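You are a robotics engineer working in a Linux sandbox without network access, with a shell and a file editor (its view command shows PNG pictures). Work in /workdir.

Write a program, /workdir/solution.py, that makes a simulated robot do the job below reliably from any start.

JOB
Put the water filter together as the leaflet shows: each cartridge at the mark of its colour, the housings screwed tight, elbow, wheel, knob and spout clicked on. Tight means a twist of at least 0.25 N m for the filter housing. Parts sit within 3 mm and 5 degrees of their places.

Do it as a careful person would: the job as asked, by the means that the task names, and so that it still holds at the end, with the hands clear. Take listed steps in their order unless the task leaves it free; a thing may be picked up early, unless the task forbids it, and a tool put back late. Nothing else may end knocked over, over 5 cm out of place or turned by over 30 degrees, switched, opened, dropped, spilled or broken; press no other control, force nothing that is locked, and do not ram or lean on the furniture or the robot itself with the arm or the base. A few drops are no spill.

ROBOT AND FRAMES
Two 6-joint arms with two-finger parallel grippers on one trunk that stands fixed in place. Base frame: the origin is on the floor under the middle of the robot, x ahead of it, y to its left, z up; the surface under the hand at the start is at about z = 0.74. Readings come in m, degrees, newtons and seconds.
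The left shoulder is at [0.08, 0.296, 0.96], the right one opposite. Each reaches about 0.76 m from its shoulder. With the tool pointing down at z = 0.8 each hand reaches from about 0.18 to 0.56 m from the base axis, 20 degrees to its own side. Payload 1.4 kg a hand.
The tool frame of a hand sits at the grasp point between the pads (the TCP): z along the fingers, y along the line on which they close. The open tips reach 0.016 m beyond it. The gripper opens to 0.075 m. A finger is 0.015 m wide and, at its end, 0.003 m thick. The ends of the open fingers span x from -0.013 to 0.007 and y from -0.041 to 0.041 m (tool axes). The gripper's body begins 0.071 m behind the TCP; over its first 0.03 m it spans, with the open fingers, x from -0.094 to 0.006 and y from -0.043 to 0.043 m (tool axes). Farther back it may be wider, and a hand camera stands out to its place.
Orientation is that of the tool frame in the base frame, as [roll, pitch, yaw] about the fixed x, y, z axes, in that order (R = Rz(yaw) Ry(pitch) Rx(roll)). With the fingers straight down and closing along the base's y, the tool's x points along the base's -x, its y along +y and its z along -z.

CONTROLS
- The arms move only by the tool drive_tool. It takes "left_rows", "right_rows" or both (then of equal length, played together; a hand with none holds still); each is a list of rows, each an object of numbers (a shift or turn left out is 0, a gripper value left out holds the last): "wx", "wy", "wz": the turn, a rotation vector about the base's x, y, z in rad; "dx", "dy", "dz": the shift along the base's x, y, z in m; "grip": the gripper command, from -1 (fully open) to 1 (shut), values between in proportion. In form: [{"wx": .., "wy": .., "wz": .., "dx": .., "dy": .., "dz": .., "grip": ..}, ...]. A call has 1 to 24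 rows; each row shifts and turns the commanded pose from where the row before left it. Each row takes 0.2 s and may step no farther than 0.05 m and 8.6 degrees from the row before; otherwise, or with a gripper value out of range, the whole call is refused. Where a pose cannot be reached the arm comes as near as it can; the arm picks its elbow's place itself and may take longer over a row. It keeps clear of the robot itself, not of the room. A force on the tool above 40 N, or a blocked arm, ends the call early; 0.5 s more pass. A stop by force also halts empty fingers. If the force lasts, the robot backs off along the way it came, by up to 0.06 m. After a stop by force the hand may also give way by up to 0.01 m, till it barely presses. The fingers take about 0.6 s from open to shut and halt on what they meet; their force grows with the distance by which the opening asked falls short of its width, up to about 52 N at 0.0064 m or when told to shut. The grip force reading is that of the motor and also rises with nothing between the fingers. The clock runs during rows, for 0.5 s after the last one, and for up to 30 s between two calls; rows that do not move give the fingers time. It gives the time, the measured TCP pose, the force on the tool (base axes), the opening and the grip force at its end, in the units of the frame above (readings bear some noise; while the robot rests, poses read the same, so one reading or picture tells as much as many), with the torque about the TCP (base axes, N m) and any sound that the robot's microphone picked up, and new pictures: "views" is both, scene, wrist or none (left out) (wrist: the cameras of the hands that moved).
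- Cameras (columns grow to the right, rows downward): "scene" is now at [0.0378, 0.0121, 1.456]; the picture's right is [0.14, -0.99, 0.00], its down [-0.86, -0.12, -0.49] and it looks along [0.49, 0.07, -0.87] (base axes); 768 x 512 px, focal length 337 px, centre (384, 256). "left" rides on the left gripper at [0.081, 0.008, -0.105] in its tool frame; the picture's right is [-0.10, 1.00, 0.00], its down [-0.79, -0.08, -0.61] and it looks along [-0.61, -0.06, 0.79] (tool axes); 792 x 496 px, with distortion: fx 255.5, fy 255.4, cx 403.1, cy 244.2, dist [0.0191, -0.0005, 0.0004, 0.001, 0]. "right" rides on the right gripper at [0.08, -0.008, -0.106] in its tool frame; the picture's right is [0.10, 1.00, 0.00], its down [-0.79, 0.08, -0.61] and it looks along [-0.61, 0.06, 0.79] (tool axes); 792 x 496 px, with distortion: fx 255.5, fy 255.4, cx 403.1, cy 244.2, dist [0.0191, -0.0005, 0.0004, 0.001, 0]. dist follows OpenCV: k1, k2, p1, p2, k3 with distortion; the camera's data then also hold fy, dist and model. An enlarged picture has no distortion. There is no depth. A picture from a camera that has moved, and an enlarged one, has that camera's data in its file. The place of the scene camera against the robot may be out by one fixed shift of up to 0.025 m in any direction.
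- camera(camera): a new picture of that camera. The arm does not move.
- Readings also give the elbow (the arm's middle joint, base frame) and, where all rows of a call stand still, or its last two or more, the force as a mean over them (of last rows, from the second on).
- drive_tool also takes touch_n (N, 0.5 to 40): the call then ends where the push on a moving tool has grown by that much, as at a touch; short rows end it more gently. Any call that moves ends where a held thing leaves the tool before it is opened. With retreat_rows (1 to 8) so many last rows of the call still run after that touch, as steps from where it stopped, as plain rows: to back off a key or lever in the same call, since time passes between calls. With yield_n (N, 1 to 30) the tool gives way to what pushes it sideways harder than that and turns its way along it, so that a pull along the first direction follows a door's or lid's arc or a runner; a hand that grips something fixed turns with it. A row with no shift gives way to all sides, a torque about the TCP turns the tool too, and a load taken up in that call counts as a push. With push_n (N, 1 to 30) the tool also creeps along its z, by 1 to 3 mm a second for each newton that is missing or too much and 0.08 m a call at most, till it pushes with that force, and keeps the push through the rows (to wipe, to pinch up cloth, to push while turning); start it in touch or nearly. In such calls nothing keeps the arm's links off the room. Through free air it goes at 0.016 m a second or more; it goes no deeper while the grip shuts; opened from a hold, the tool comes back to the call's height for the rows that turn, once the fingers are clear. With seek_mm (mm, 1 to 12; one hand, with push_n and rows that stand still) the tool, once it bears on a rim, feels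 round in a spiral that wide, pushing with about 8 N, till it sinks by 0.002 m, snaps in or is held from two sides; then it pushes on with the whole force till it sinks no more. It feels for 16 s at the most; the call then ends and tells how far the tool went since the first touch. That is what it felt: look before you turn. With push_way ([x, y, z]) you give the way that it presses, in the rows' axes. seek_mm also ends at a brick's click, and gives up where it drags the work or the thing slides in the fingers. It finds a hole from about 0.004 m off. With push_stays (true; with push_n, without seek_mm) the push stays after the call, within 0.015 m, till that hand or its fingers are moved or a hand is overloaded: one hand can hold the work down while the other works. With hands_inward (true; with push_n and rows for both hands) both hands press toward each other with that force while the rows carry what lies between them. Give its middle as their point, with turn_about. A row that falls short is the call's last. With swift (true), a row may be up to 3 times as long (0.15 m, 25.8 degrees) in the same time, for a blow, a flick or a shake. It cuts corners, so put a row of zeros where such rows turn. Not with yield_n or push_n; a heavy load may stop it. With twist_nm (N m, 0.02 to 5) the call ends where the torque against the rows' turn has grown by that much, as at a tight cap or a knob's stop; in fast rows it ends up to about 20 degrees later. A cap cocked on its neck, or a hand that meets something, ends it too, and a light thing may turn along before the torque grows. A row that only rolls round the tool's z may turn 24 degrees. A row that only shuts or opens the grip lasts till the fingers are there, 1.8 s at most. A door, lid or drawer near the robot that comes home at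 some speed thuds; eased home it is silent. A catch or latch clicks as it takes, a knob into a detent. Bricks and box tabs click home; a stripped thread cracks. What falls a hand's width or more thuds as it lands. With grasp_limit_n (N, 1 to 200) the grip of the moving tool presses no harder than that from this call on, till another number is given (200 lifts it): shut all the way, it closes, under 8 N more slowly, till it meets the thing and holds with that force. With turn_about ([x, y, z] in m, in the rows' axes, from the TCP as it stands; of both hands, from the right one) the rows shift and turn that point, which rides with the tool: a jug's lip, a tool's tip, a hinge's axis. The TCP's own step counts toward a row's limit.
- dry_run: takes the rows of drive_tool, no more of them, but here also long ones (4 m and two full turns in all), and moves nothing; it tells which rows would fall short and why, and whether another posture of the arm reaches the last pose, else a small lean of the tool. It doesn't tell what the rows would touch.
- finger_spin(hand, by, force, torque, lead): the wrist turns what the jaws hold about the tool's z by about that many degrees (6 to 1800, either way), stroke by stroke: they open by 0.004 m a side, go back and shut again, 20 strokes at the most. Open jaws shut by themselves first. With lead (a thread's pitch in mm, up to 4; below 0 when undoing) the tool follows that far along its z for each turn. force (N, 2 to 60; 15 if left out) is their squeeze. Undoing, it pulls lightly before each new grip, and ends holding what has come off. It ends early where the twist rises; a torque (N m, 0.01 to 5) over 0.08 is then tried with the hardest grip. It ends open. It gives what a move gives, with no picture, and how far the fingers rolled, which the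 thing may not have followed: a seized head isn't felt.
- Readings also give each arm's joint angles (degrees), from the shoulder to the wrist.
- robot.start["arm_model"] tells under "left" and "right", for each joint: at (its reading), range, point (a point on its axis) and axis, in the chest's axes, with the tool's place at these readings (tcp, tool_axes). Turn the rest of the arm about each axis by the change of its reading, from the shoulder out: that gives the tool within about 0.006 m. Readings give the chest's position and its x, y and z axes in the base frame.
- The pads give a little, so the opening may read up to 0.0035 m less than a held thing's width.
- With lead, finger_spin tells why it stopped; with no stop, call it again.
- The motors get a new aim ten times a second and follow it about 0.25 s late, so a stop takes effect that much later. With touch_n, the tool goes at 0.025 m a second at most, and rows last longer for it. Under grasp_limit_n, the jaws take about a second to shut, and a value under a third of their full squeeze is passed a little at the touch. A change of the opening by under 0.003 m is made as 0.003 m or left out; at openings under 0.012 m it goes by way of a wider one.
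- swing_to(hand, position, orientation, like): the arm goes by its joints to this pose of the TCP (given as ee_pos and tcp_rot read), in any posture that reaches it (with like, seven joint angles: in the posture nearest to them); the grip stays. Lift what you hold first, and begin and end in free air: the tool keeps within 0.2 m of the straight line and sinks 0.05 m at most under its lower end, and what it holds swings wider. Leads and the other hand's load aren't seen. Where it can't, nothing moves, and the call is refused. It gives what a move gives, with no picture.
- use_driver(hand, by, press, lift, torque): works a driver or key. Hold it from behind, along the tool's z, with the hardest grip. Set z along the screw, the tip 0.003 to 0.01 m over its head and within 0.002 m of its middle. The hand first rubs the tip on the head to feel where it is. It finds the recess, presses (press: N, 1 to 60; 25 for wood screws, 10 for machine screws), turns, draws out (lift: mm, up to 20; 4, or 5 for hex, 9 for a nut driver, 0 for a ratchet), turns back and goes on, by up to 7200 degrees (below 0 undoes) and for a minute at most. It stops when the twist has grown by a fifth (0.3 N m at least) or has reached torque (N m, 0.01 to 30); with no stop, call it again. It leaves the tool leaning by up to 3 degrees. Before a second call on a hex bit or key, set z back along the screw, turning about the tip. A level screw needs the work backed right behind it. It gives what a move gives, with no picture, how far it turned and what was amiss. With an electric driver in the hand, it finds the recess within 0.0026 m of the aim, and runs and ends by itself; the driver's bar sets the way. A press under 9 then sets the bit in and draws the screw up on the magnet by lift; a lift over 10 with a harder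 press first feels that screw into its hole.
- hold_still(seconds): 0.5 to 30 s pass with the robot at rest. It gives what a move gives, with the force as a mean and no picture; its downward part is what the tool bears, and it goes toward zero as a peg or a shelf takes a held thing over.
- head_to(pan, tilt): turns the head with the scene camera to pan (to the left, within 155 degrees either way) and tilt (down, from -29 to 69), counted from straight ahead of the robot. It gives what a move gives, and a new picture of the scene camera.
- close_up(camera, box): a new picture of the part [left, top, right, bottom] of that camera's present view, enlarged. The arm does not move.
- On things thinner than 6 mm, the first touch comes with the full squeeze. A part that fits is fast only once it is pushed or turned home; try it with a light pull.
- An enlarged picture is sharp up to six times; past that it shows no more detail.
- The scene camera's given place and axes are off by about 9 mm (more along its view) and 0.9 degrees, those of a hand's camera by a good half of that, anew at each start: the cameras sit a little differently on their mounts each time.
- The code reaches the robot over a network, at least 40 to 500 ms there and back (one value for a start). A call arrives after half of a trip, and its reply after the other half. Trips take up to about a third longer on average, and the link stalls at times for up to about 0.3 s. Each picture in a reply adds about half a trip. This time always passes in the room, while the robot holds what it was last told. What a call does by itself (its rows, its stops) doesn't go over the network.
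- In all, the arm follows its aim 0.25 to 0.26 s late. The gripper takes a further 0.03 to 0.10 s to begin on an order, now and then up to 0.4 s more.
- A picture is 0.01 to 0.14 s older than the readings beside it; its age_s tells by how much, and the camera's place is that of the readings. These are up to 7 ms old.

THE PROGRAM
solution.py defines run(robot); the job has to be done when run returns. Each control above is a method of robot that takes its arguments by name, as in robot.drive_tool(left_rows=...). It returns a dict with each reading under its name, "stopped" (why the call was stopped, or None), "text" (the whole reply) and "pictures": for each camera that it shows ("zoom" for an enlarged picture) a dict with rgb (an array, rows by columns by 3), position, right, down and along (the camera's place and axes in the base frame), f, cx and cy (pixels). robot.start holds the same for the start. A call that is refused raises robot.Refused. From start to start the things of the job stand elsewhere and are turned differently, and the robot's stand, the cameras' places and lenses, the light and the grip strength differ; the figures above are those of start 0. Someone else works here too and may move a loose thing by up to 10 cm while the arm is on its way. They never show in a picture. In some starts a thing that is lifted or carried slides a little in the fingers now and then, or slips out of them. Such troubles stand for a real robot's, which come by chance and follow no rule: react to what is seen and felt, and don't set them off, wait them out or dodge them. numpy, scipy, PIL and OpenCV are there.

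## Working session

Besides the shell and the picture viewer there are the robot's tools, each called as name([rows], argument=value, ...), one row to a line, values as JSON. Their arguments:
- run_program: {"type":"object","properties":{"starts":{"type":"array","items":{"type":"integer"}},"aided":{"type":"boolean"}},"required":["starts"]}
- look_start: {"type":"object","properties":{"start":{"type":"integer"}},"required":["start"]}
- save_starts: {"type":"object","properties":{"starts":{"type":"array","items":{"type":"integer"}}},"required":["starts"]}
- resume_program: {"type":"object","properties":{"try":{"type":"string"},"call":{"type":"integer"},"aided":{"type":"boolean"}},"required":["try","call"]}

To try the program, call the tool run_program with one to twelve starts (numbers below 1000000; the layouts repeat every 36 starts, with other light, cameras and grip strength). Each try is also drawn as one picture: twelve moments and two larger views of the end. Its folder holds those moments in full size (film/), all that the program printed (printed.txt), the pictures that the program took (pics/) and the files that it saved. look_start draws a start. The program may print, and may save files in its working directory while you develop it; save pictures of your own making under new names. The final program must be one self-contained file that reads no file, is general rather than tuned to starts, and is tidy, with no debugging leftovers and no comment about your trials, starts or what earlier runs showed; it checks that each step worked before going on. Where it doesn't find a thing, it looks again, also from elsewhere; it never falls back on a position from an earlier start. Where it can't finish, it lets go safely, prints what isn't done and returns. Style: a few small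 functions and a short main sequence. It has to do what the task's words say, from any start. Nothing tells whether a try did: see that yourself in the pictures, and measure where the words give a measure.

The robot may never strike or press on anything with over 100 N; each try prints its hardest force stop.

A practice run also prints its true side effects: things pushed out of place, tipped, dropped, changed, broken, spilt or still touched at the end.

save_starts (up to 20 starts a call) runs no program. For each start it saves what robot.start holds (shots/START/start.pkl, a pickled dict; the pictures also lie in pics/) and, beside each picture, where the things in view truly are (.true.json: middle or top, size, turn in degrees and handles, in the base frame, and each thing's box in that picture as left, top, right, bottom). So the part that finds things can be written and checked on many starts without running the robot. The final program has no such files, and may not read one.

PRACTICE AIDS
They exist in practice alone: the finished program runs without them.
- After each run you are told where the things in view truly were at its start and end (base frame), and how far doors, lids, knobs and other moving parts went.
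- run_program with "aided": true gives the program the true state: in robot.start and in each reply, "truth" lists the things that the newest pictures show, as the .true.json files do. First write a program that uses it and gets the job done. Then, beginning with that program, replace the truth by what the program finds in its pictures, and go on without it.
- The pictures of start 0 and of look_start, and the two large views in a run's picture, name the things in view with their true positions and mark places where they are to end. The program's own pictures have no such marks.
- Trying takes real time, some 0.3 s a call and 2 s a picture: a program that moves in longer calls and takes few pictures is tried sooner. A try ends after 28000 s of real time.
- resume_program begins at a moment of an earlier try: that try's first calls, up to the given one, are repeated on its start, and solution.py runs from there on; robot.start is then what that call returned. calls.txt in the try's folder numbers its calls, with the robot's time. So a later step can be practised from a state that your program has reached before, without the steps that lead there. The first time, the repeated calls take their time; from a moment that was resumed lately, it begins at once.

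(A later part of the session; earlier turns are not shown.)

View /workdir/tmp/m.png

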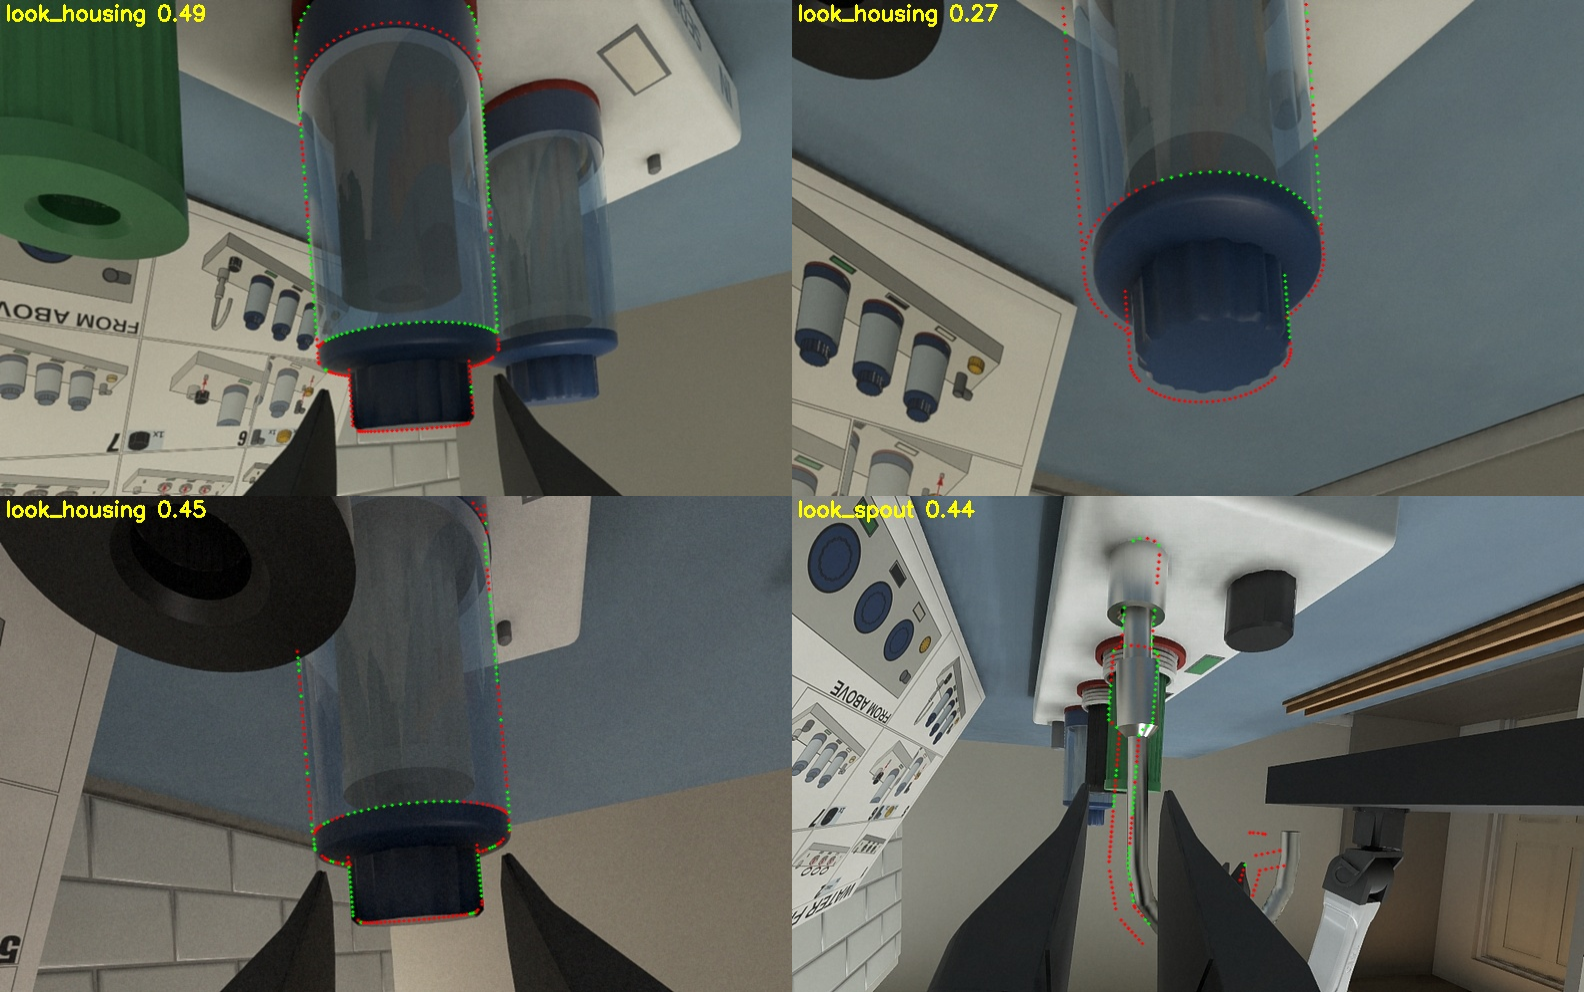

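```bash
cd /workdir && ls && wc -l src/*.py exp/full.py exp/devhooks.py && cat mk.sh && cat src/geom.py src/vision.py
```

```text
__pycache__
exp
kin.py
mk.sh
old
pics
runs
shots
solution.py
src
src_bak1
src_old_1613
start0
tmp
  186 src/arm.py
  165 src/geom.py
  285 src/job.py
  205 src/parts.py
  215 src/plan.py
  188 src/survey.py
  333 src/vision.py
  213 src/work.py
   37 exp/full.py
  108 exp/devhooks.py
 1935 total
#!/bin/bash
# mk.sh [exp file]: dev build
cd /workdir; cat src/{geom,vision,parts,arm,survey,plan,work,job}.py $1 exp/devhooks.py > solution.py; python -m py_compile solution.py; python tmp/names.py solution.py; date
import copy
import itertools
import math
from functools import partial

import cv2
import numpy as np
from scipy.optimize import least_squares
from scipy.spatial import ConvexHull
from scipy.spatial.transform import Rotation

# ---------------------------------------------------------------- geometry (most of it also takes stacks)

UP = np.array([0.0, 0.0, 1.0])
MM, DEG = 0.001, math.pi / 180
TABLE = 0.74
inv = np.linalg.inv


def norm(v):
    return np.linalg.norm(v, axis=-1)


def unit(v):
    v = np.asarray(v, float)
    return v / (norm(v)[..., None] + 1e-12)


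def about(axis, angle):
    angle, i, j = np.asarray(angle, float), (axis + 1) % 3, (axis + 2) % 3
    R = np.zeros(angle.shape + (3, 3))
    R[..., axis, axis] = 1
    R[..., i, i] = R[..., j, j] = np.cos(angle)
    R[..., j, i], R[..., i, j] = np.sin(angle), -np.sin(angle)
    return R


rx, ry, rz = (partial(about, axis) for axis in range(3))


def rot(w):
    return cv2.Rodrigues(np.asarray(w, float))[0]


def rotvec(R):
    return Rotation.from_matrix(R).as_rotvec()


def pose(R=np.eye(3), p=(0, 0, 0)):
    p = np.asarray(p, float)
    T = np.zeros(np.broadcast_shapes(R.shape[:-2], p.shape[:-1]) + (4, 4))
    T[..., :3, :3], T[..., :3, 3], T[..., 3, 3] = R, p, 1
    return T


def shift(x, y, z):
    """A shift given in mm."""
    return pose(p=np.array([x, y, z]) * MM)


def raised(T, height):
    return pose(p=UP * height) @ T


def apply(T, points):
    points = np.asarray(points, float)
    return points @ T[..., :3, :3].swapaxes(-1, -2) + (T[..., :3, 3] if points.ndim == 1 else T[..., None, :3, 3])


def nudged(T, step, pivot):
    """T shifted by step[:3] and turned by step[3:] about the pivot."""
    R = rot(step[3:])
    return pose(R, pivot + step[:3] - R @ pivot) @ T


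def step_between(A, B, pivot):
    """The step with which nudged() takes A to B."""
    D = B @ inv(A)
    moved = np.einsum("...ij,...j->...i", D[..., :3, :3], pivot) + D[..., :3, 3]
    return np.concatenate([moved - pivot, rotvec(D[..., :3, :3])], -1)


def wrap(a):
    return (a + math.pi) % (2 * math.pi) - math.pi


def bearing(v):
    return np.arctan2(v[..., 1], v[..., 0])


def angle_between(a, b):
    return math.atan2(norm(np.cross(a, b)), np.dot(a, b))


def turn_onto(a, b):
    """The shortest rotation that takes direction a to direction b."""
    return rot(unit(np.cross(a, b) + 1e-9) * angle_between(a, b))


def circle(count):
    return np.arange(count) * 2 * math.pi / count


def tool_axes(heading, lean=0.0):
    """Fingers down and closing level, their tips leaning towards the heading, away from the camera."""
    return rz(heading) @ ry(-np.asarray(lean)) @ np.diag([-1.0, 1.0, -1.0])


# ---------------------------------------------------------------- arm kinematics

SIDE = {"left": 1, "right": -1}
FOOT = {hand: np.array([0.06, 0.3 * side, 0.96]) for hand, side in SIDE.items()}
UPPER, FORE, FORE_BEND = 0.264, math.hypot(0.245, 0.06), math.atan2(0.06, 0.245)
WRIST, HAND = 0.074, np.array([0.044, 0.0, 0.1663])
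TOOL0 = np.array([[0.0, 0, 1], [0, 1, 0], [-1, 0, 0]])
Q_LOW = np.radians([-140, -88, 2, -88, -88, -118])
Q_HIGH = np.radians([140, 118, 175, 88, 88, 118])


def forward(hand, q):
    """The tool's pose, and a point and the axis of each joint."""
    q = np.moveaxis(q, -1, 0)
    A = rz(q[0])
    shoulder = FOOT[hand] + 0.02 * A[..., 0]
    elbow = shoulder + UPPER * (A @ ry(q[1]))[..., 2]
    B = A @ ry(q[1] + q[2] - math.pi / 2)
    wrist = elbow + B @ [0.245, 0, 0.06]
    C = B @ ry(q[3])
    cross = wrist + WRIST * C[..., 0]
    R = C @ rz(q[4]) @ rx(q[5]) @ TOOL0
    points = np.stack([shoulder - 0.02 * A[..., 0], shoulder, elbow, wrist, cross, cross], -2)
    axes = np.stack([A[..., 2], A[..., 1], A[..., 1], A[..., 1], C[..., 2], R[..., 2]], -2)
    return pose(R, cross + R @ HAND), points, axes


def inverse(hand, T):
    """Joint angles for a tool pose, elbow up; beyond the arm's length the elbow comes out straight."""
    R = T[..., :3, :3]
    w = T[..., :3, 3] - R @ HAND - FOOT[hand]
    heading = bearing(w)
    M = rz(-heading) @ R @ TOOL0.T
    pitch = np.arctan2(-M[..., 2, 0], M[..., 0, 0])
    r = norm(w[..., :2]) - 0.02 - WRIST * np.cos(pitch)
    z = w[..., 2] + WRIST * np.sin(pitch)
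    bend = np.arccos(((r * r + z * z - UPPER ** 2 - FORE ** 2) / (2 * UPPER * FORE)).clip(-1, 1))
    shoulder = np.arctan2(r, z) - np.arctan2(FORE * np.sin(bend), UPPER + FORE * np.cos(bend))
    elbow = bend + FORE_BEND
    return np.stack([heading, shoulder, elbow, wrap(pitch - shoulder - elbow + math.pi / 2),
                     np.arcsin(M[..., 1, 0].clip(-1, 1)), np.arctan2(-M[..., 1, 2], M[..., 1, 1])], -1)


def margin(q):
    """How far (rad) the nearest joint is from its stop, or the elbow from straight."""
    return np.minimum(np.minimum(q - Q_LOW, Q_HIGH - q).min(-1), (q[..., 2] - FORE_BEND) * 0.5 - 0.12)


def torques(hand, q, force, point):
    """The joint torques that exert a force at a point of the tool."""
    T, points, axes = forward(hand, q)
    return (np.cross(apply(T, point)[..., None, :] - points, force) * axes).sum(-1)


def pose_of(reading, hand):
    R = Rotation.from_euler("xyz", reading[hand + "_tcp_rot"], degrees=True).as_matrix()
    return pose(R, reading[hand + "_ee_pos"])


# ---------------------------------------------------------------- shapes

# An edge's cue is the mix of log colours that is higher on the thing's side of it; ANY takes every contrast.
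ANY, LIGHT, DARK, RED, GREEN, BLUE, YELLOW = range(7)
CUES = np.array([[0, 0, 0], [0.6, 0.3, 0.1], [-0.33, -0.34, -0.33], [1, -1, 0], [-0.6, 1.2, -0.6],
                 [-1, 0, 1], [1, 0, -1]], np.float32)


class Tube:
    """A solid or hollow cylinder along the z of its frame, sized in mm."""

    def __init__(self, z0, z1, outer, inner=0.0, at=np.eye(4)):
        self.back, (self.z0, self.z1, self.outer, self.inner) = inv(at), np.array([z0, z1, outer, inner]) * MM
        heights = np.linspace(self.z0, self.z1, 2 + int((z1 - z0) / 20))
        rim = rz(circle(12 if outer > 5 else 4))[..., 0] * self.outer
        self.corners = apply(at, np.vstack([rim + z * UP for z in heights]))

    def hides(self, points, eye):
        p = apply(self.back, points)
        d = apply(self.back, eye) - p
        dz = np.where(np.abs(d[:, 2]) < 1e-9, 1e-9, d[:, 2])
        t = np.sort([(self.z0 + 0.3 * MM - p[:, 2]) / dz, (self.z1 - 0.3 * MM - p[:, 2]) / dz], axis=0).clip(0, 1)
        a, b, c = (d[:, :2] ** 2).sum(1) + 1e-12, (p[:, :2] * d[:, :2]).sum(1), (p[:, :2] ** 2).sum(1)

        def within(r):
            root = np.sqrt(np.maximum(b * b - a * (c - r * r), 0))
            return np.maximum(np.minimum((root - b) / a, t[1]) - np.maximum((-root - b) / a, t[0]), 0)

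        hollow = within(self.inner + 0.3 * MM) if self.inner else 0
        return within(self.outer - 0.3 * MM) - hollow > 1e-5

    def distance(self, points):
        p = apply(self.back, points)
        r = np.hypot(p[:, 0], p[:, 1])
        a = np.maximum(r - self.outer, (self.inner or -1) - r)
        b = np.maximum(self.z0 - p[:, 2], p[:, 2] - self.z1)
        return np.hypot(np.maximum(a, 0), np.maximum(b, 0)) + np.minimum(np.maximum(a, b), 0)


class Block:
    """The convex hull of some points given in mm."""

    def __init__(self, corners):
        self.corners = np.array(corners, float) * MM
        self.planes = np.unique(ConvexHull(self.corners).equations.round(6), axis=0)

    def hides(self, points, eye):
        start = points @ self.planes[:, :3].T + self.planes[:, 3]
        rate = self.planes[:, :3] @ eye + self.planes[:, 3] - start
        t = -start / np.where(np.abs(rate) < 1e-12, 1e-12, rate)
        return np.where(rate < 0, t, 0).max(1) + 1e-4 < np.where(rate >= 0, t, 1).min(1).clip(max=1)

    def distance(self, points):
        return (points @ self.planes[:, :3].T + self.planes[:, 3]).max(1)


def lattice(xs, ys, zs):
    return np.stack(np.meshgrid(xs, ys, zs), -1).reshape(-1, 3)


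def box(xs, ys, zs):
    return Block(lattice(xs, ys, zs))


class Shape:
    """The edges that a thing shows, and the solids that hide other edges or stand in a hand's way."""

    def __init__(self, *solids):
        self.rims, self.walls, self.lines, self.solids = [], [], [], list(solids)

    def lathe(self, profile, cue, at=np.eye(4), creases=(), skip=()):
        """A turned surface. Its profile (radius, height in mm) runs upwards on the outside."""
        p = np.array(profile, float) * MM
        normals = unit(np.diff(p, axis=0)[:, ::-1] * [1, -1])
        for i, n in enumerate(normals):
            if n[0] > 0.5 and norm(p[i + 1] - p[i]) > 2.5 * MM:
                self.walls.append((at, p[i], p[i + 1], n, cue))
            if i and i not in skip:
                self.rims.append((at, p[i], normals[i - 1], n, cue, dict(creases).get(i)))
        return self

    def band(self, radius, height, side, cue):
        """A change of colour round a cylinder; the cue's colour lies above it (side 1) or below (-1)."""
        self.rims.append((np.eye(4), np.array([radius, height]) * MM, np.array([1, side * 1e-3]), np.array([1.0, 0]), None, cue))
        return self

    def line(self, a, b, out, cue, faces=None, rounding=0.0):
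        """A straight edge; with two face normals it shows only as an outline."""
        self.lines.append((np.array(a) * MM, np.array(b) * MM, unit(out), cue, faces, rounding * MM))
        return self

    def frame(self, middle, half, inset, cue, side=None, rounding=0.0):
        """The sides of a level rectangle; with side 1 or -1 they are the top or bottom edges of a slab."""
        for out in rz(circle(4))[..., 0]:
            way = np.cross(UP, out)
            at, way = middle + out * (np.abs(out[:2]) @ half), way * (np.abs(way[:2]) @ half - inset)
            self.line(at - way, at + way, out + UP * (side or 0), cue, side and (out, UP * side), rounding)
        return self

    def corners(self):
        return np.vstack([solid.corners for solid in self.solids])

    def edges(self, eye, pitch):
        """Points about `pitch` (rad) apart on the edges seen from the eye: place, tangent, outward, cue."""
        found = [np.zeros((0, 10))]

        def add(at, p, tangent, out, cue):
            rows = np.empty((len(p), 10))
            rows[:, :3], rows[:, 9] = apply(at, p), cue
            rows[:, 3:6], rows[:, 6:9] = tangent @ at[:3, :3].T, out @ at[:3, :3].T
            found.append(rows)

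        def spread(a, b, e):
            n = int(min(60, max(2, norm(unit(a - e) - unit(b - e)) / pitch)))
            return a + (b - a) * ((np.arange(n) + 0.7) / (n + 0.4))[:, None]

        for at, (r, z), n0, n1, cue, crease in self.rims:
            e = apply(inv(at), eye)
            radial = rz(circle(int(min(90, max(10, 5.5 * r / norm(e - z * UP) / pitch)))))[..., 0]
            p, tangent = radial * r + z * UP, radial[:, [1, 0, 2]] * [-1, 1, 0]
            sight = unit(e - p)
            f0, f1 = [(sight * radial).sum(1) * n[0] + sight[:, 2] * n[1] for n in (n0, n1)]
            if cue is not None and n0[0] * n1[1] - n0[1] * n1[0] > 0:
                k = f0 * f1 < 0
                add(at, p[k], tangent[k], radial[k] * (n0 + n1)[0] + UP * (n0 + n1)[1], cue)
            if crease is not None:
                k = np.minimum(f0, f1) > 0.1
                add(at, p[k], tangent[k], radial[k] * (n1 - n0)[0] + UP * (n1 - n0)[1], crease)
        for at, (r0, z0), (r1, z1), n, cue in self.walls:
            e = apply(inv(at), eye)
            c = (n[0] * r0 - n[1] * (e[2] - z0)) / (n[0] * math.hypot(e[0], e[1]) + 1e-9)
            for t in (bearing(e) + math.acos(c), bearing(e) - math.acos(c)) if abs(c) < 1 else ():
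                radial = np.array([math.cos(t), math.sin(t), 0])
                a, b = radial * r0 + z0 * UP, radial * r1 + z1 * UP
                add(at, spread(a, b, e), unit(b - a), radial, cue)
        for a, b, out, cue, faces, rounding in self.lines:
            if faces is None or (faces[0] @ (eye - a)) * (faces[1] @ (eye - a)) < 0:
                n = unit(np.cross(b - a, eye - a)) if rounding else out
                add(np.eye(4), spread(a, b, eye) + n * np.sign(n @ out) * rounding, unit(b - a), out, cue)
        return np.vstack(found)


def hidden(bodies, points, eye):
    """Which points the bodies, a shape and its pose each, hide from the eye."""
    mask = np.zeros(len(points), bool)
    for shape, T in bodies:
        back = inv(T)
        p, e = apply(back, points), apply(back, eye)
        for solid in shape.solids:
            mask |= solid.hides(p, e)
    return mask


def gaps(bodies, points, reach=0.11):
    """The distance of each point from the nearest body, up to the reach."""
    flat = points.reshape(-1, 3)
    gap = np.full(len(flat), reach)
    for shape, T in bodies:
        corners = apply(T, shape.corners())
        near = np.flatnonzero(((flat > corners.min(0) - reach) & (flat < corners.max(0) + reach)).all(1))
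        if len(near):
            p = apply(inv(T), flat[near])
            gap[near] = np.min([gap[near]] + [solid.distance(p) for solid in shape.solids], 0)
    return gap.reshape(points.shape[:-1])


# ---------------------------------------------------------------- fitting shapes to pictures


def camera_pose(picture):
    R = np.array([picture["right"], picture["down"], picture["along"]]).T
    return pose(Rotation.from_matrix(R).as_matrix(), picture["position"])


class Lens:
    """A camera at a pose."""

    def __init__(self, picture, T):
        self.T, self.eye = T, T[:3, 3]
        self.f = np.array([picture["f"], picture.get("fy", picture["f"])])
        self.centre = np.array([picture["cx"], picture["cy"]]) - 0.5
        self.dist = picture.get("dist", [0] * 4)[:4]
        self.size = np.array(picture["rgb"].shape[1::-1])

    def pixels(self, points):
        p = (np.asarray(points) - self.eye) @ self.T[:3, :3]
        x, y = np.moveaxis(p[..., :2] / np.maximum(p[..., 2:], 1e-4), -1, 0).clip(-3, 3)
        k1, k2, p1, p2 = self.dist
        r = x * x + y * y
        k = 1 + k1 * r + k2 * r * r
        return np.stack([x * k + 2 * p1 * x * y + p2 * (r + 2 * x * x),
                         y * k + p1 * (r + 2 * y * y) + 2 * p2 * x * y], -1) * self.f + self.centre

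    def shows(self, points, border=4):
        uv = self.pixels(points)
        return ((uv > border) & (uv < self.size - 1 - border)).all(-1)


class View(Lens):
    """A picture, and the bodies that hid things when it was taken."""

    def __init__(self, picture, T, screens=()):
        super().__init__(picture, T)
        self.picture, self.rgb, self.screens = picture, picture["rgb"], list(screens)
        self.log = np.log(cv2.GaussianBlur(self.rgb.astype(np.float32), (0, 0), 0.9) + 12)

    def behind(self, bodies):
        view = copy.copy(self)
        view.screens = self.screens + bodies
        return view


def sample(image, uv):
    uv = np.asarray(uv, np.float32)
    return cv2.remap(image, uv[..., 0], uv[..., 1], cv2.INTER_LINEAR, borderMode=cv2.BORDER_REPLICATE)


class Trace:
    """The visible edge points of a shape in a view, and how they move when the shape does."""

    def __init__(self, view, shape, X, pivot, gap=6):
        e = shape.edges(apply(inv(X), view.eye), gap / view.f[0])
        p = apply(X, e[:, :3])
        keep = view.shows(p)
        keep[keep] = ~hidden([(shape, X)] + view.screens, p[keep], view.eye)
        e, p = e[keep], p[keep]
        self.view, self.points, self.cue, self.uv = view, p, e[:, 9].astype(int), view.pixels(p)
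        slope = np.stack([view.pixels(p + d) - self.uv for d in np.eye(3) * 1e-5], -1) / 1e-5
        along, out = [np.einsum("nij,nj->ni", slope, e[:, k:k + 3] @ X[:3, :3].T) for k in (3, 6)]
        normal = unit(along[:, ::-1] * [1, -1])
        self.normal = normal * np.where((normal * out).sum(1) < 0, -1, 1)[:, None]
        self.motion = np.concatenate([slope, np.cross((p - pivot)[:, None], slope)], -1)
        self.J = np.einsum("ni,nij->nj", self.normal, self.motion)

    def match(self, reach):
        """For each point the offset (px) of the best edge along its normal, and how clear that edge is."""
        n = len(self.uv)
        if n == 0:
            return np.zeros(0), np.zeros(0)
        s = np.arange(-math.ceil(reach) - 2, math.ceil(reach) + 2.1, 0.5)
        line = self.uv[:, None] + self.normal[:, None] * s[:, None]
        aside = self.normal[:, None, ::-1] * [1, -1]
        colours = sum(sample(self.view.log, line + aside * k) for k in (-1.5, 0, 1.5)) / 3
        step, s = colours[:, :-4] - colours[:, 4:], s[2:-2]
        strength = np.where(self.cue[:, None] == ANY, norm(step) * 0.6, np.einsum("nsc,nc->ns", step, CUES[self.cue]))
        a, b, c = strength[:, :-2], strength[:, 1:-1], strength[:, 2:]
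        clear = np.where((b >= a) & (b > c), np.maximum(b, 0) ** 2 / (b * b + 0.06 ** 2), 0)
        rank = clear * np.maximum(b, 0) ** 0.3 * np.exp(-(s[1:-1] / reach) ** 2)
        best = np.arange(n), rank.argmax(1)
        a, b, c = a[best], b[best], c[best]
        return s[1:-1][best[1]] + (0.25 * (a - c) / np.minimum(a - 2 * b + c, -1e-9)).clip(-0.5, 0.5), clear[best]


def edge_maps(view, kinds, low, high, scale):
    """For each (cue, direction in eighths of a turn) how clear such an edge is at each place of a shrunk crop."""
    crop = cv2.resize(view.log[low[1]:high[1], low[0]:high[0]], None, fx=scale, fy=scale, interpolation=cv2.INTER_AREA)
    gx, gy = [cv2.Sobel(crop, cv2.CV_32F, *d, scale=0.25) for d in ((1, 0), (0, 1))]
    maps = []
    for cue, k in kinds:
        c, s = math.cos(k * math.pi / 4), math.sin(k * math.pi / 4)
        if cue == ANY:
            across, along = [norm(g) * np.float32(0.6) for g in (gx * c + gy * s, gy * c - gx * s)]
        else:
            x, y = gx @ CUES[cue], gy @ CUES[cue]
            across, along = x * c + y * s, np.abs(y * c - x * s)
        g = np.maximum(across - along * 0.8, 0) ** 2
        maps.append(g / (g + 0.06 ** 2))
    return maps


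def search(trace, spread):
    """The step, within about three times the spread, that lays the trace best on edges, and how well it does."""
    rng = np.random.default_rng(0)
    pick = rng.permutation(len(trace.uv))[:220]
    uv, motion = trace.uv[pick], trace.motion[pick] @ spread
    sway = np.median(np.sqrt((motion ** 2).sum((1, 2))))
    scale = min(1.0, max(7 / sway, 70 / np.ptp(uv, axis=0).max().clip(1)))
    low = np.maximum(uv.min(0) - 3 * sway - 8, 0).astype(int)
    high = np.minimum(uv.max(0) + 3 * sway + 8, trace.view.size).astype(int)
    way = np.round(bearing(-trace.normal[pick]) * 4 / math.pi).astype(int) % 8
    kinds, which = np.unique(np.c_[trace.cue[pick], way], axis=0, return_inverse=True)
    maps = edge_maps(trace.view, kinds, low, high, scale)
    uv, motion = (uv - low + 0.5) * scale, (motion * scale).reshape(-1, 6)
    tries, noise = rng.normal(size=(2500, 6)) * 1.2, 0.45
    for width in (7, 5, 3, 3, 1):
        disc = cv2.getStructuringElement(cv2.MORPH_ELLIPSE, (width, width))
        soft = np.array([cv2.GaussianBlur(cv2.dilate(m, disc), (0, 0), 0.3 * width + 0.5) for m in maps])
        at = (uv + (tries @ motion.T).reshape(len(tries), -1, 2)).astype(np.int32)
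        score = soft[which.ravel(), at[..., 1].clip(0, soft.shape[1] - 1), at[..., 0].clip(0, soft.shape[2] - 1)].mean(1)
        best = tries[np.argsort(0.004 * (tries ** 2).sum(1) - score)[:40]]
        tries = np.vstack([best, best.repeat(30, 0) + rng.normal(size=(1200, 6)) * noise])
        noise *= 0.55
    return spread @ best[0], score.max()


def doubt(shifts, turns, axes=np.eye(3)):
    """A spread of poses: so many mm along, and degrees about, the given axes."""
    return np.kron(np.eye(2), axes) * np.r_[np.broadcast_to(shifts, 3) * MM, np.broadcast_to(turns, 3) * DEG]


class Fit:
    """The pose X of a shape that lays its edges on those in the views, near the guess within the spread.

    Its share is the part of the edge points that found an edge in the first view.
    """

    def __init__(self, shape, guess, views, pivot, spread, rough=True):
        self.X, self.pivot, self.share, self.count = guess, pivot, 0.0, 0
        self.covariance = spread @ spread.T
        prior = np.diag([0.0] * 6 + [1 / (0.1 * MM) ** 2])
        prior[:6, :6] = inv(self.covariance)
        X, step = guess, np.zeros(7)
        for reach in (8, 5, 3, 2, 2):
            traces = [Trace(view, shape, X, pivot) for view in views]
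            if len(traces[0].uv) < 12:
                return
            if reach == 8 and rough:
                X = nudged(X, search(traces[0], spread)[0], pivot)
                continue
            offset, clear = np.concatenate([t.match(reach) for t in traces], axis=1)
            # The seventh unknown is by how much all edges lie further out than drawn.
            J = np.vstack([np.c_[t.J, t.view.f[0] / norm(t.points - t.view.eye)] for t in traces])
            away, step[:6] = np.r_[step_between(guess, X, pivot), 0], 0
            for tolerance in (0.6 * reach, 0.4 * reach, 0.3 * reach):
                weight = 0.3 * clear / (1 + ((offset - J @ step) / tolerance) ** 2) ** 2
                covariance = inv(J.T @ (J * weight[:, None]) + prior)
                step = covariance @ (J.T @ (weight * offset) - prior @ away)
            X = nudged(X, step[:6], pivot)
        self.X, self.covariance, self.count = X, covariance[:6, :6], len(traces[0].uv)
        met = (np.abs(offset - J @ step) < np.hypot(1.3, 0.35 * MM * J[:, 6])) & (clear > 0.3)
        self.share = float(met[:self.count].mean())
```

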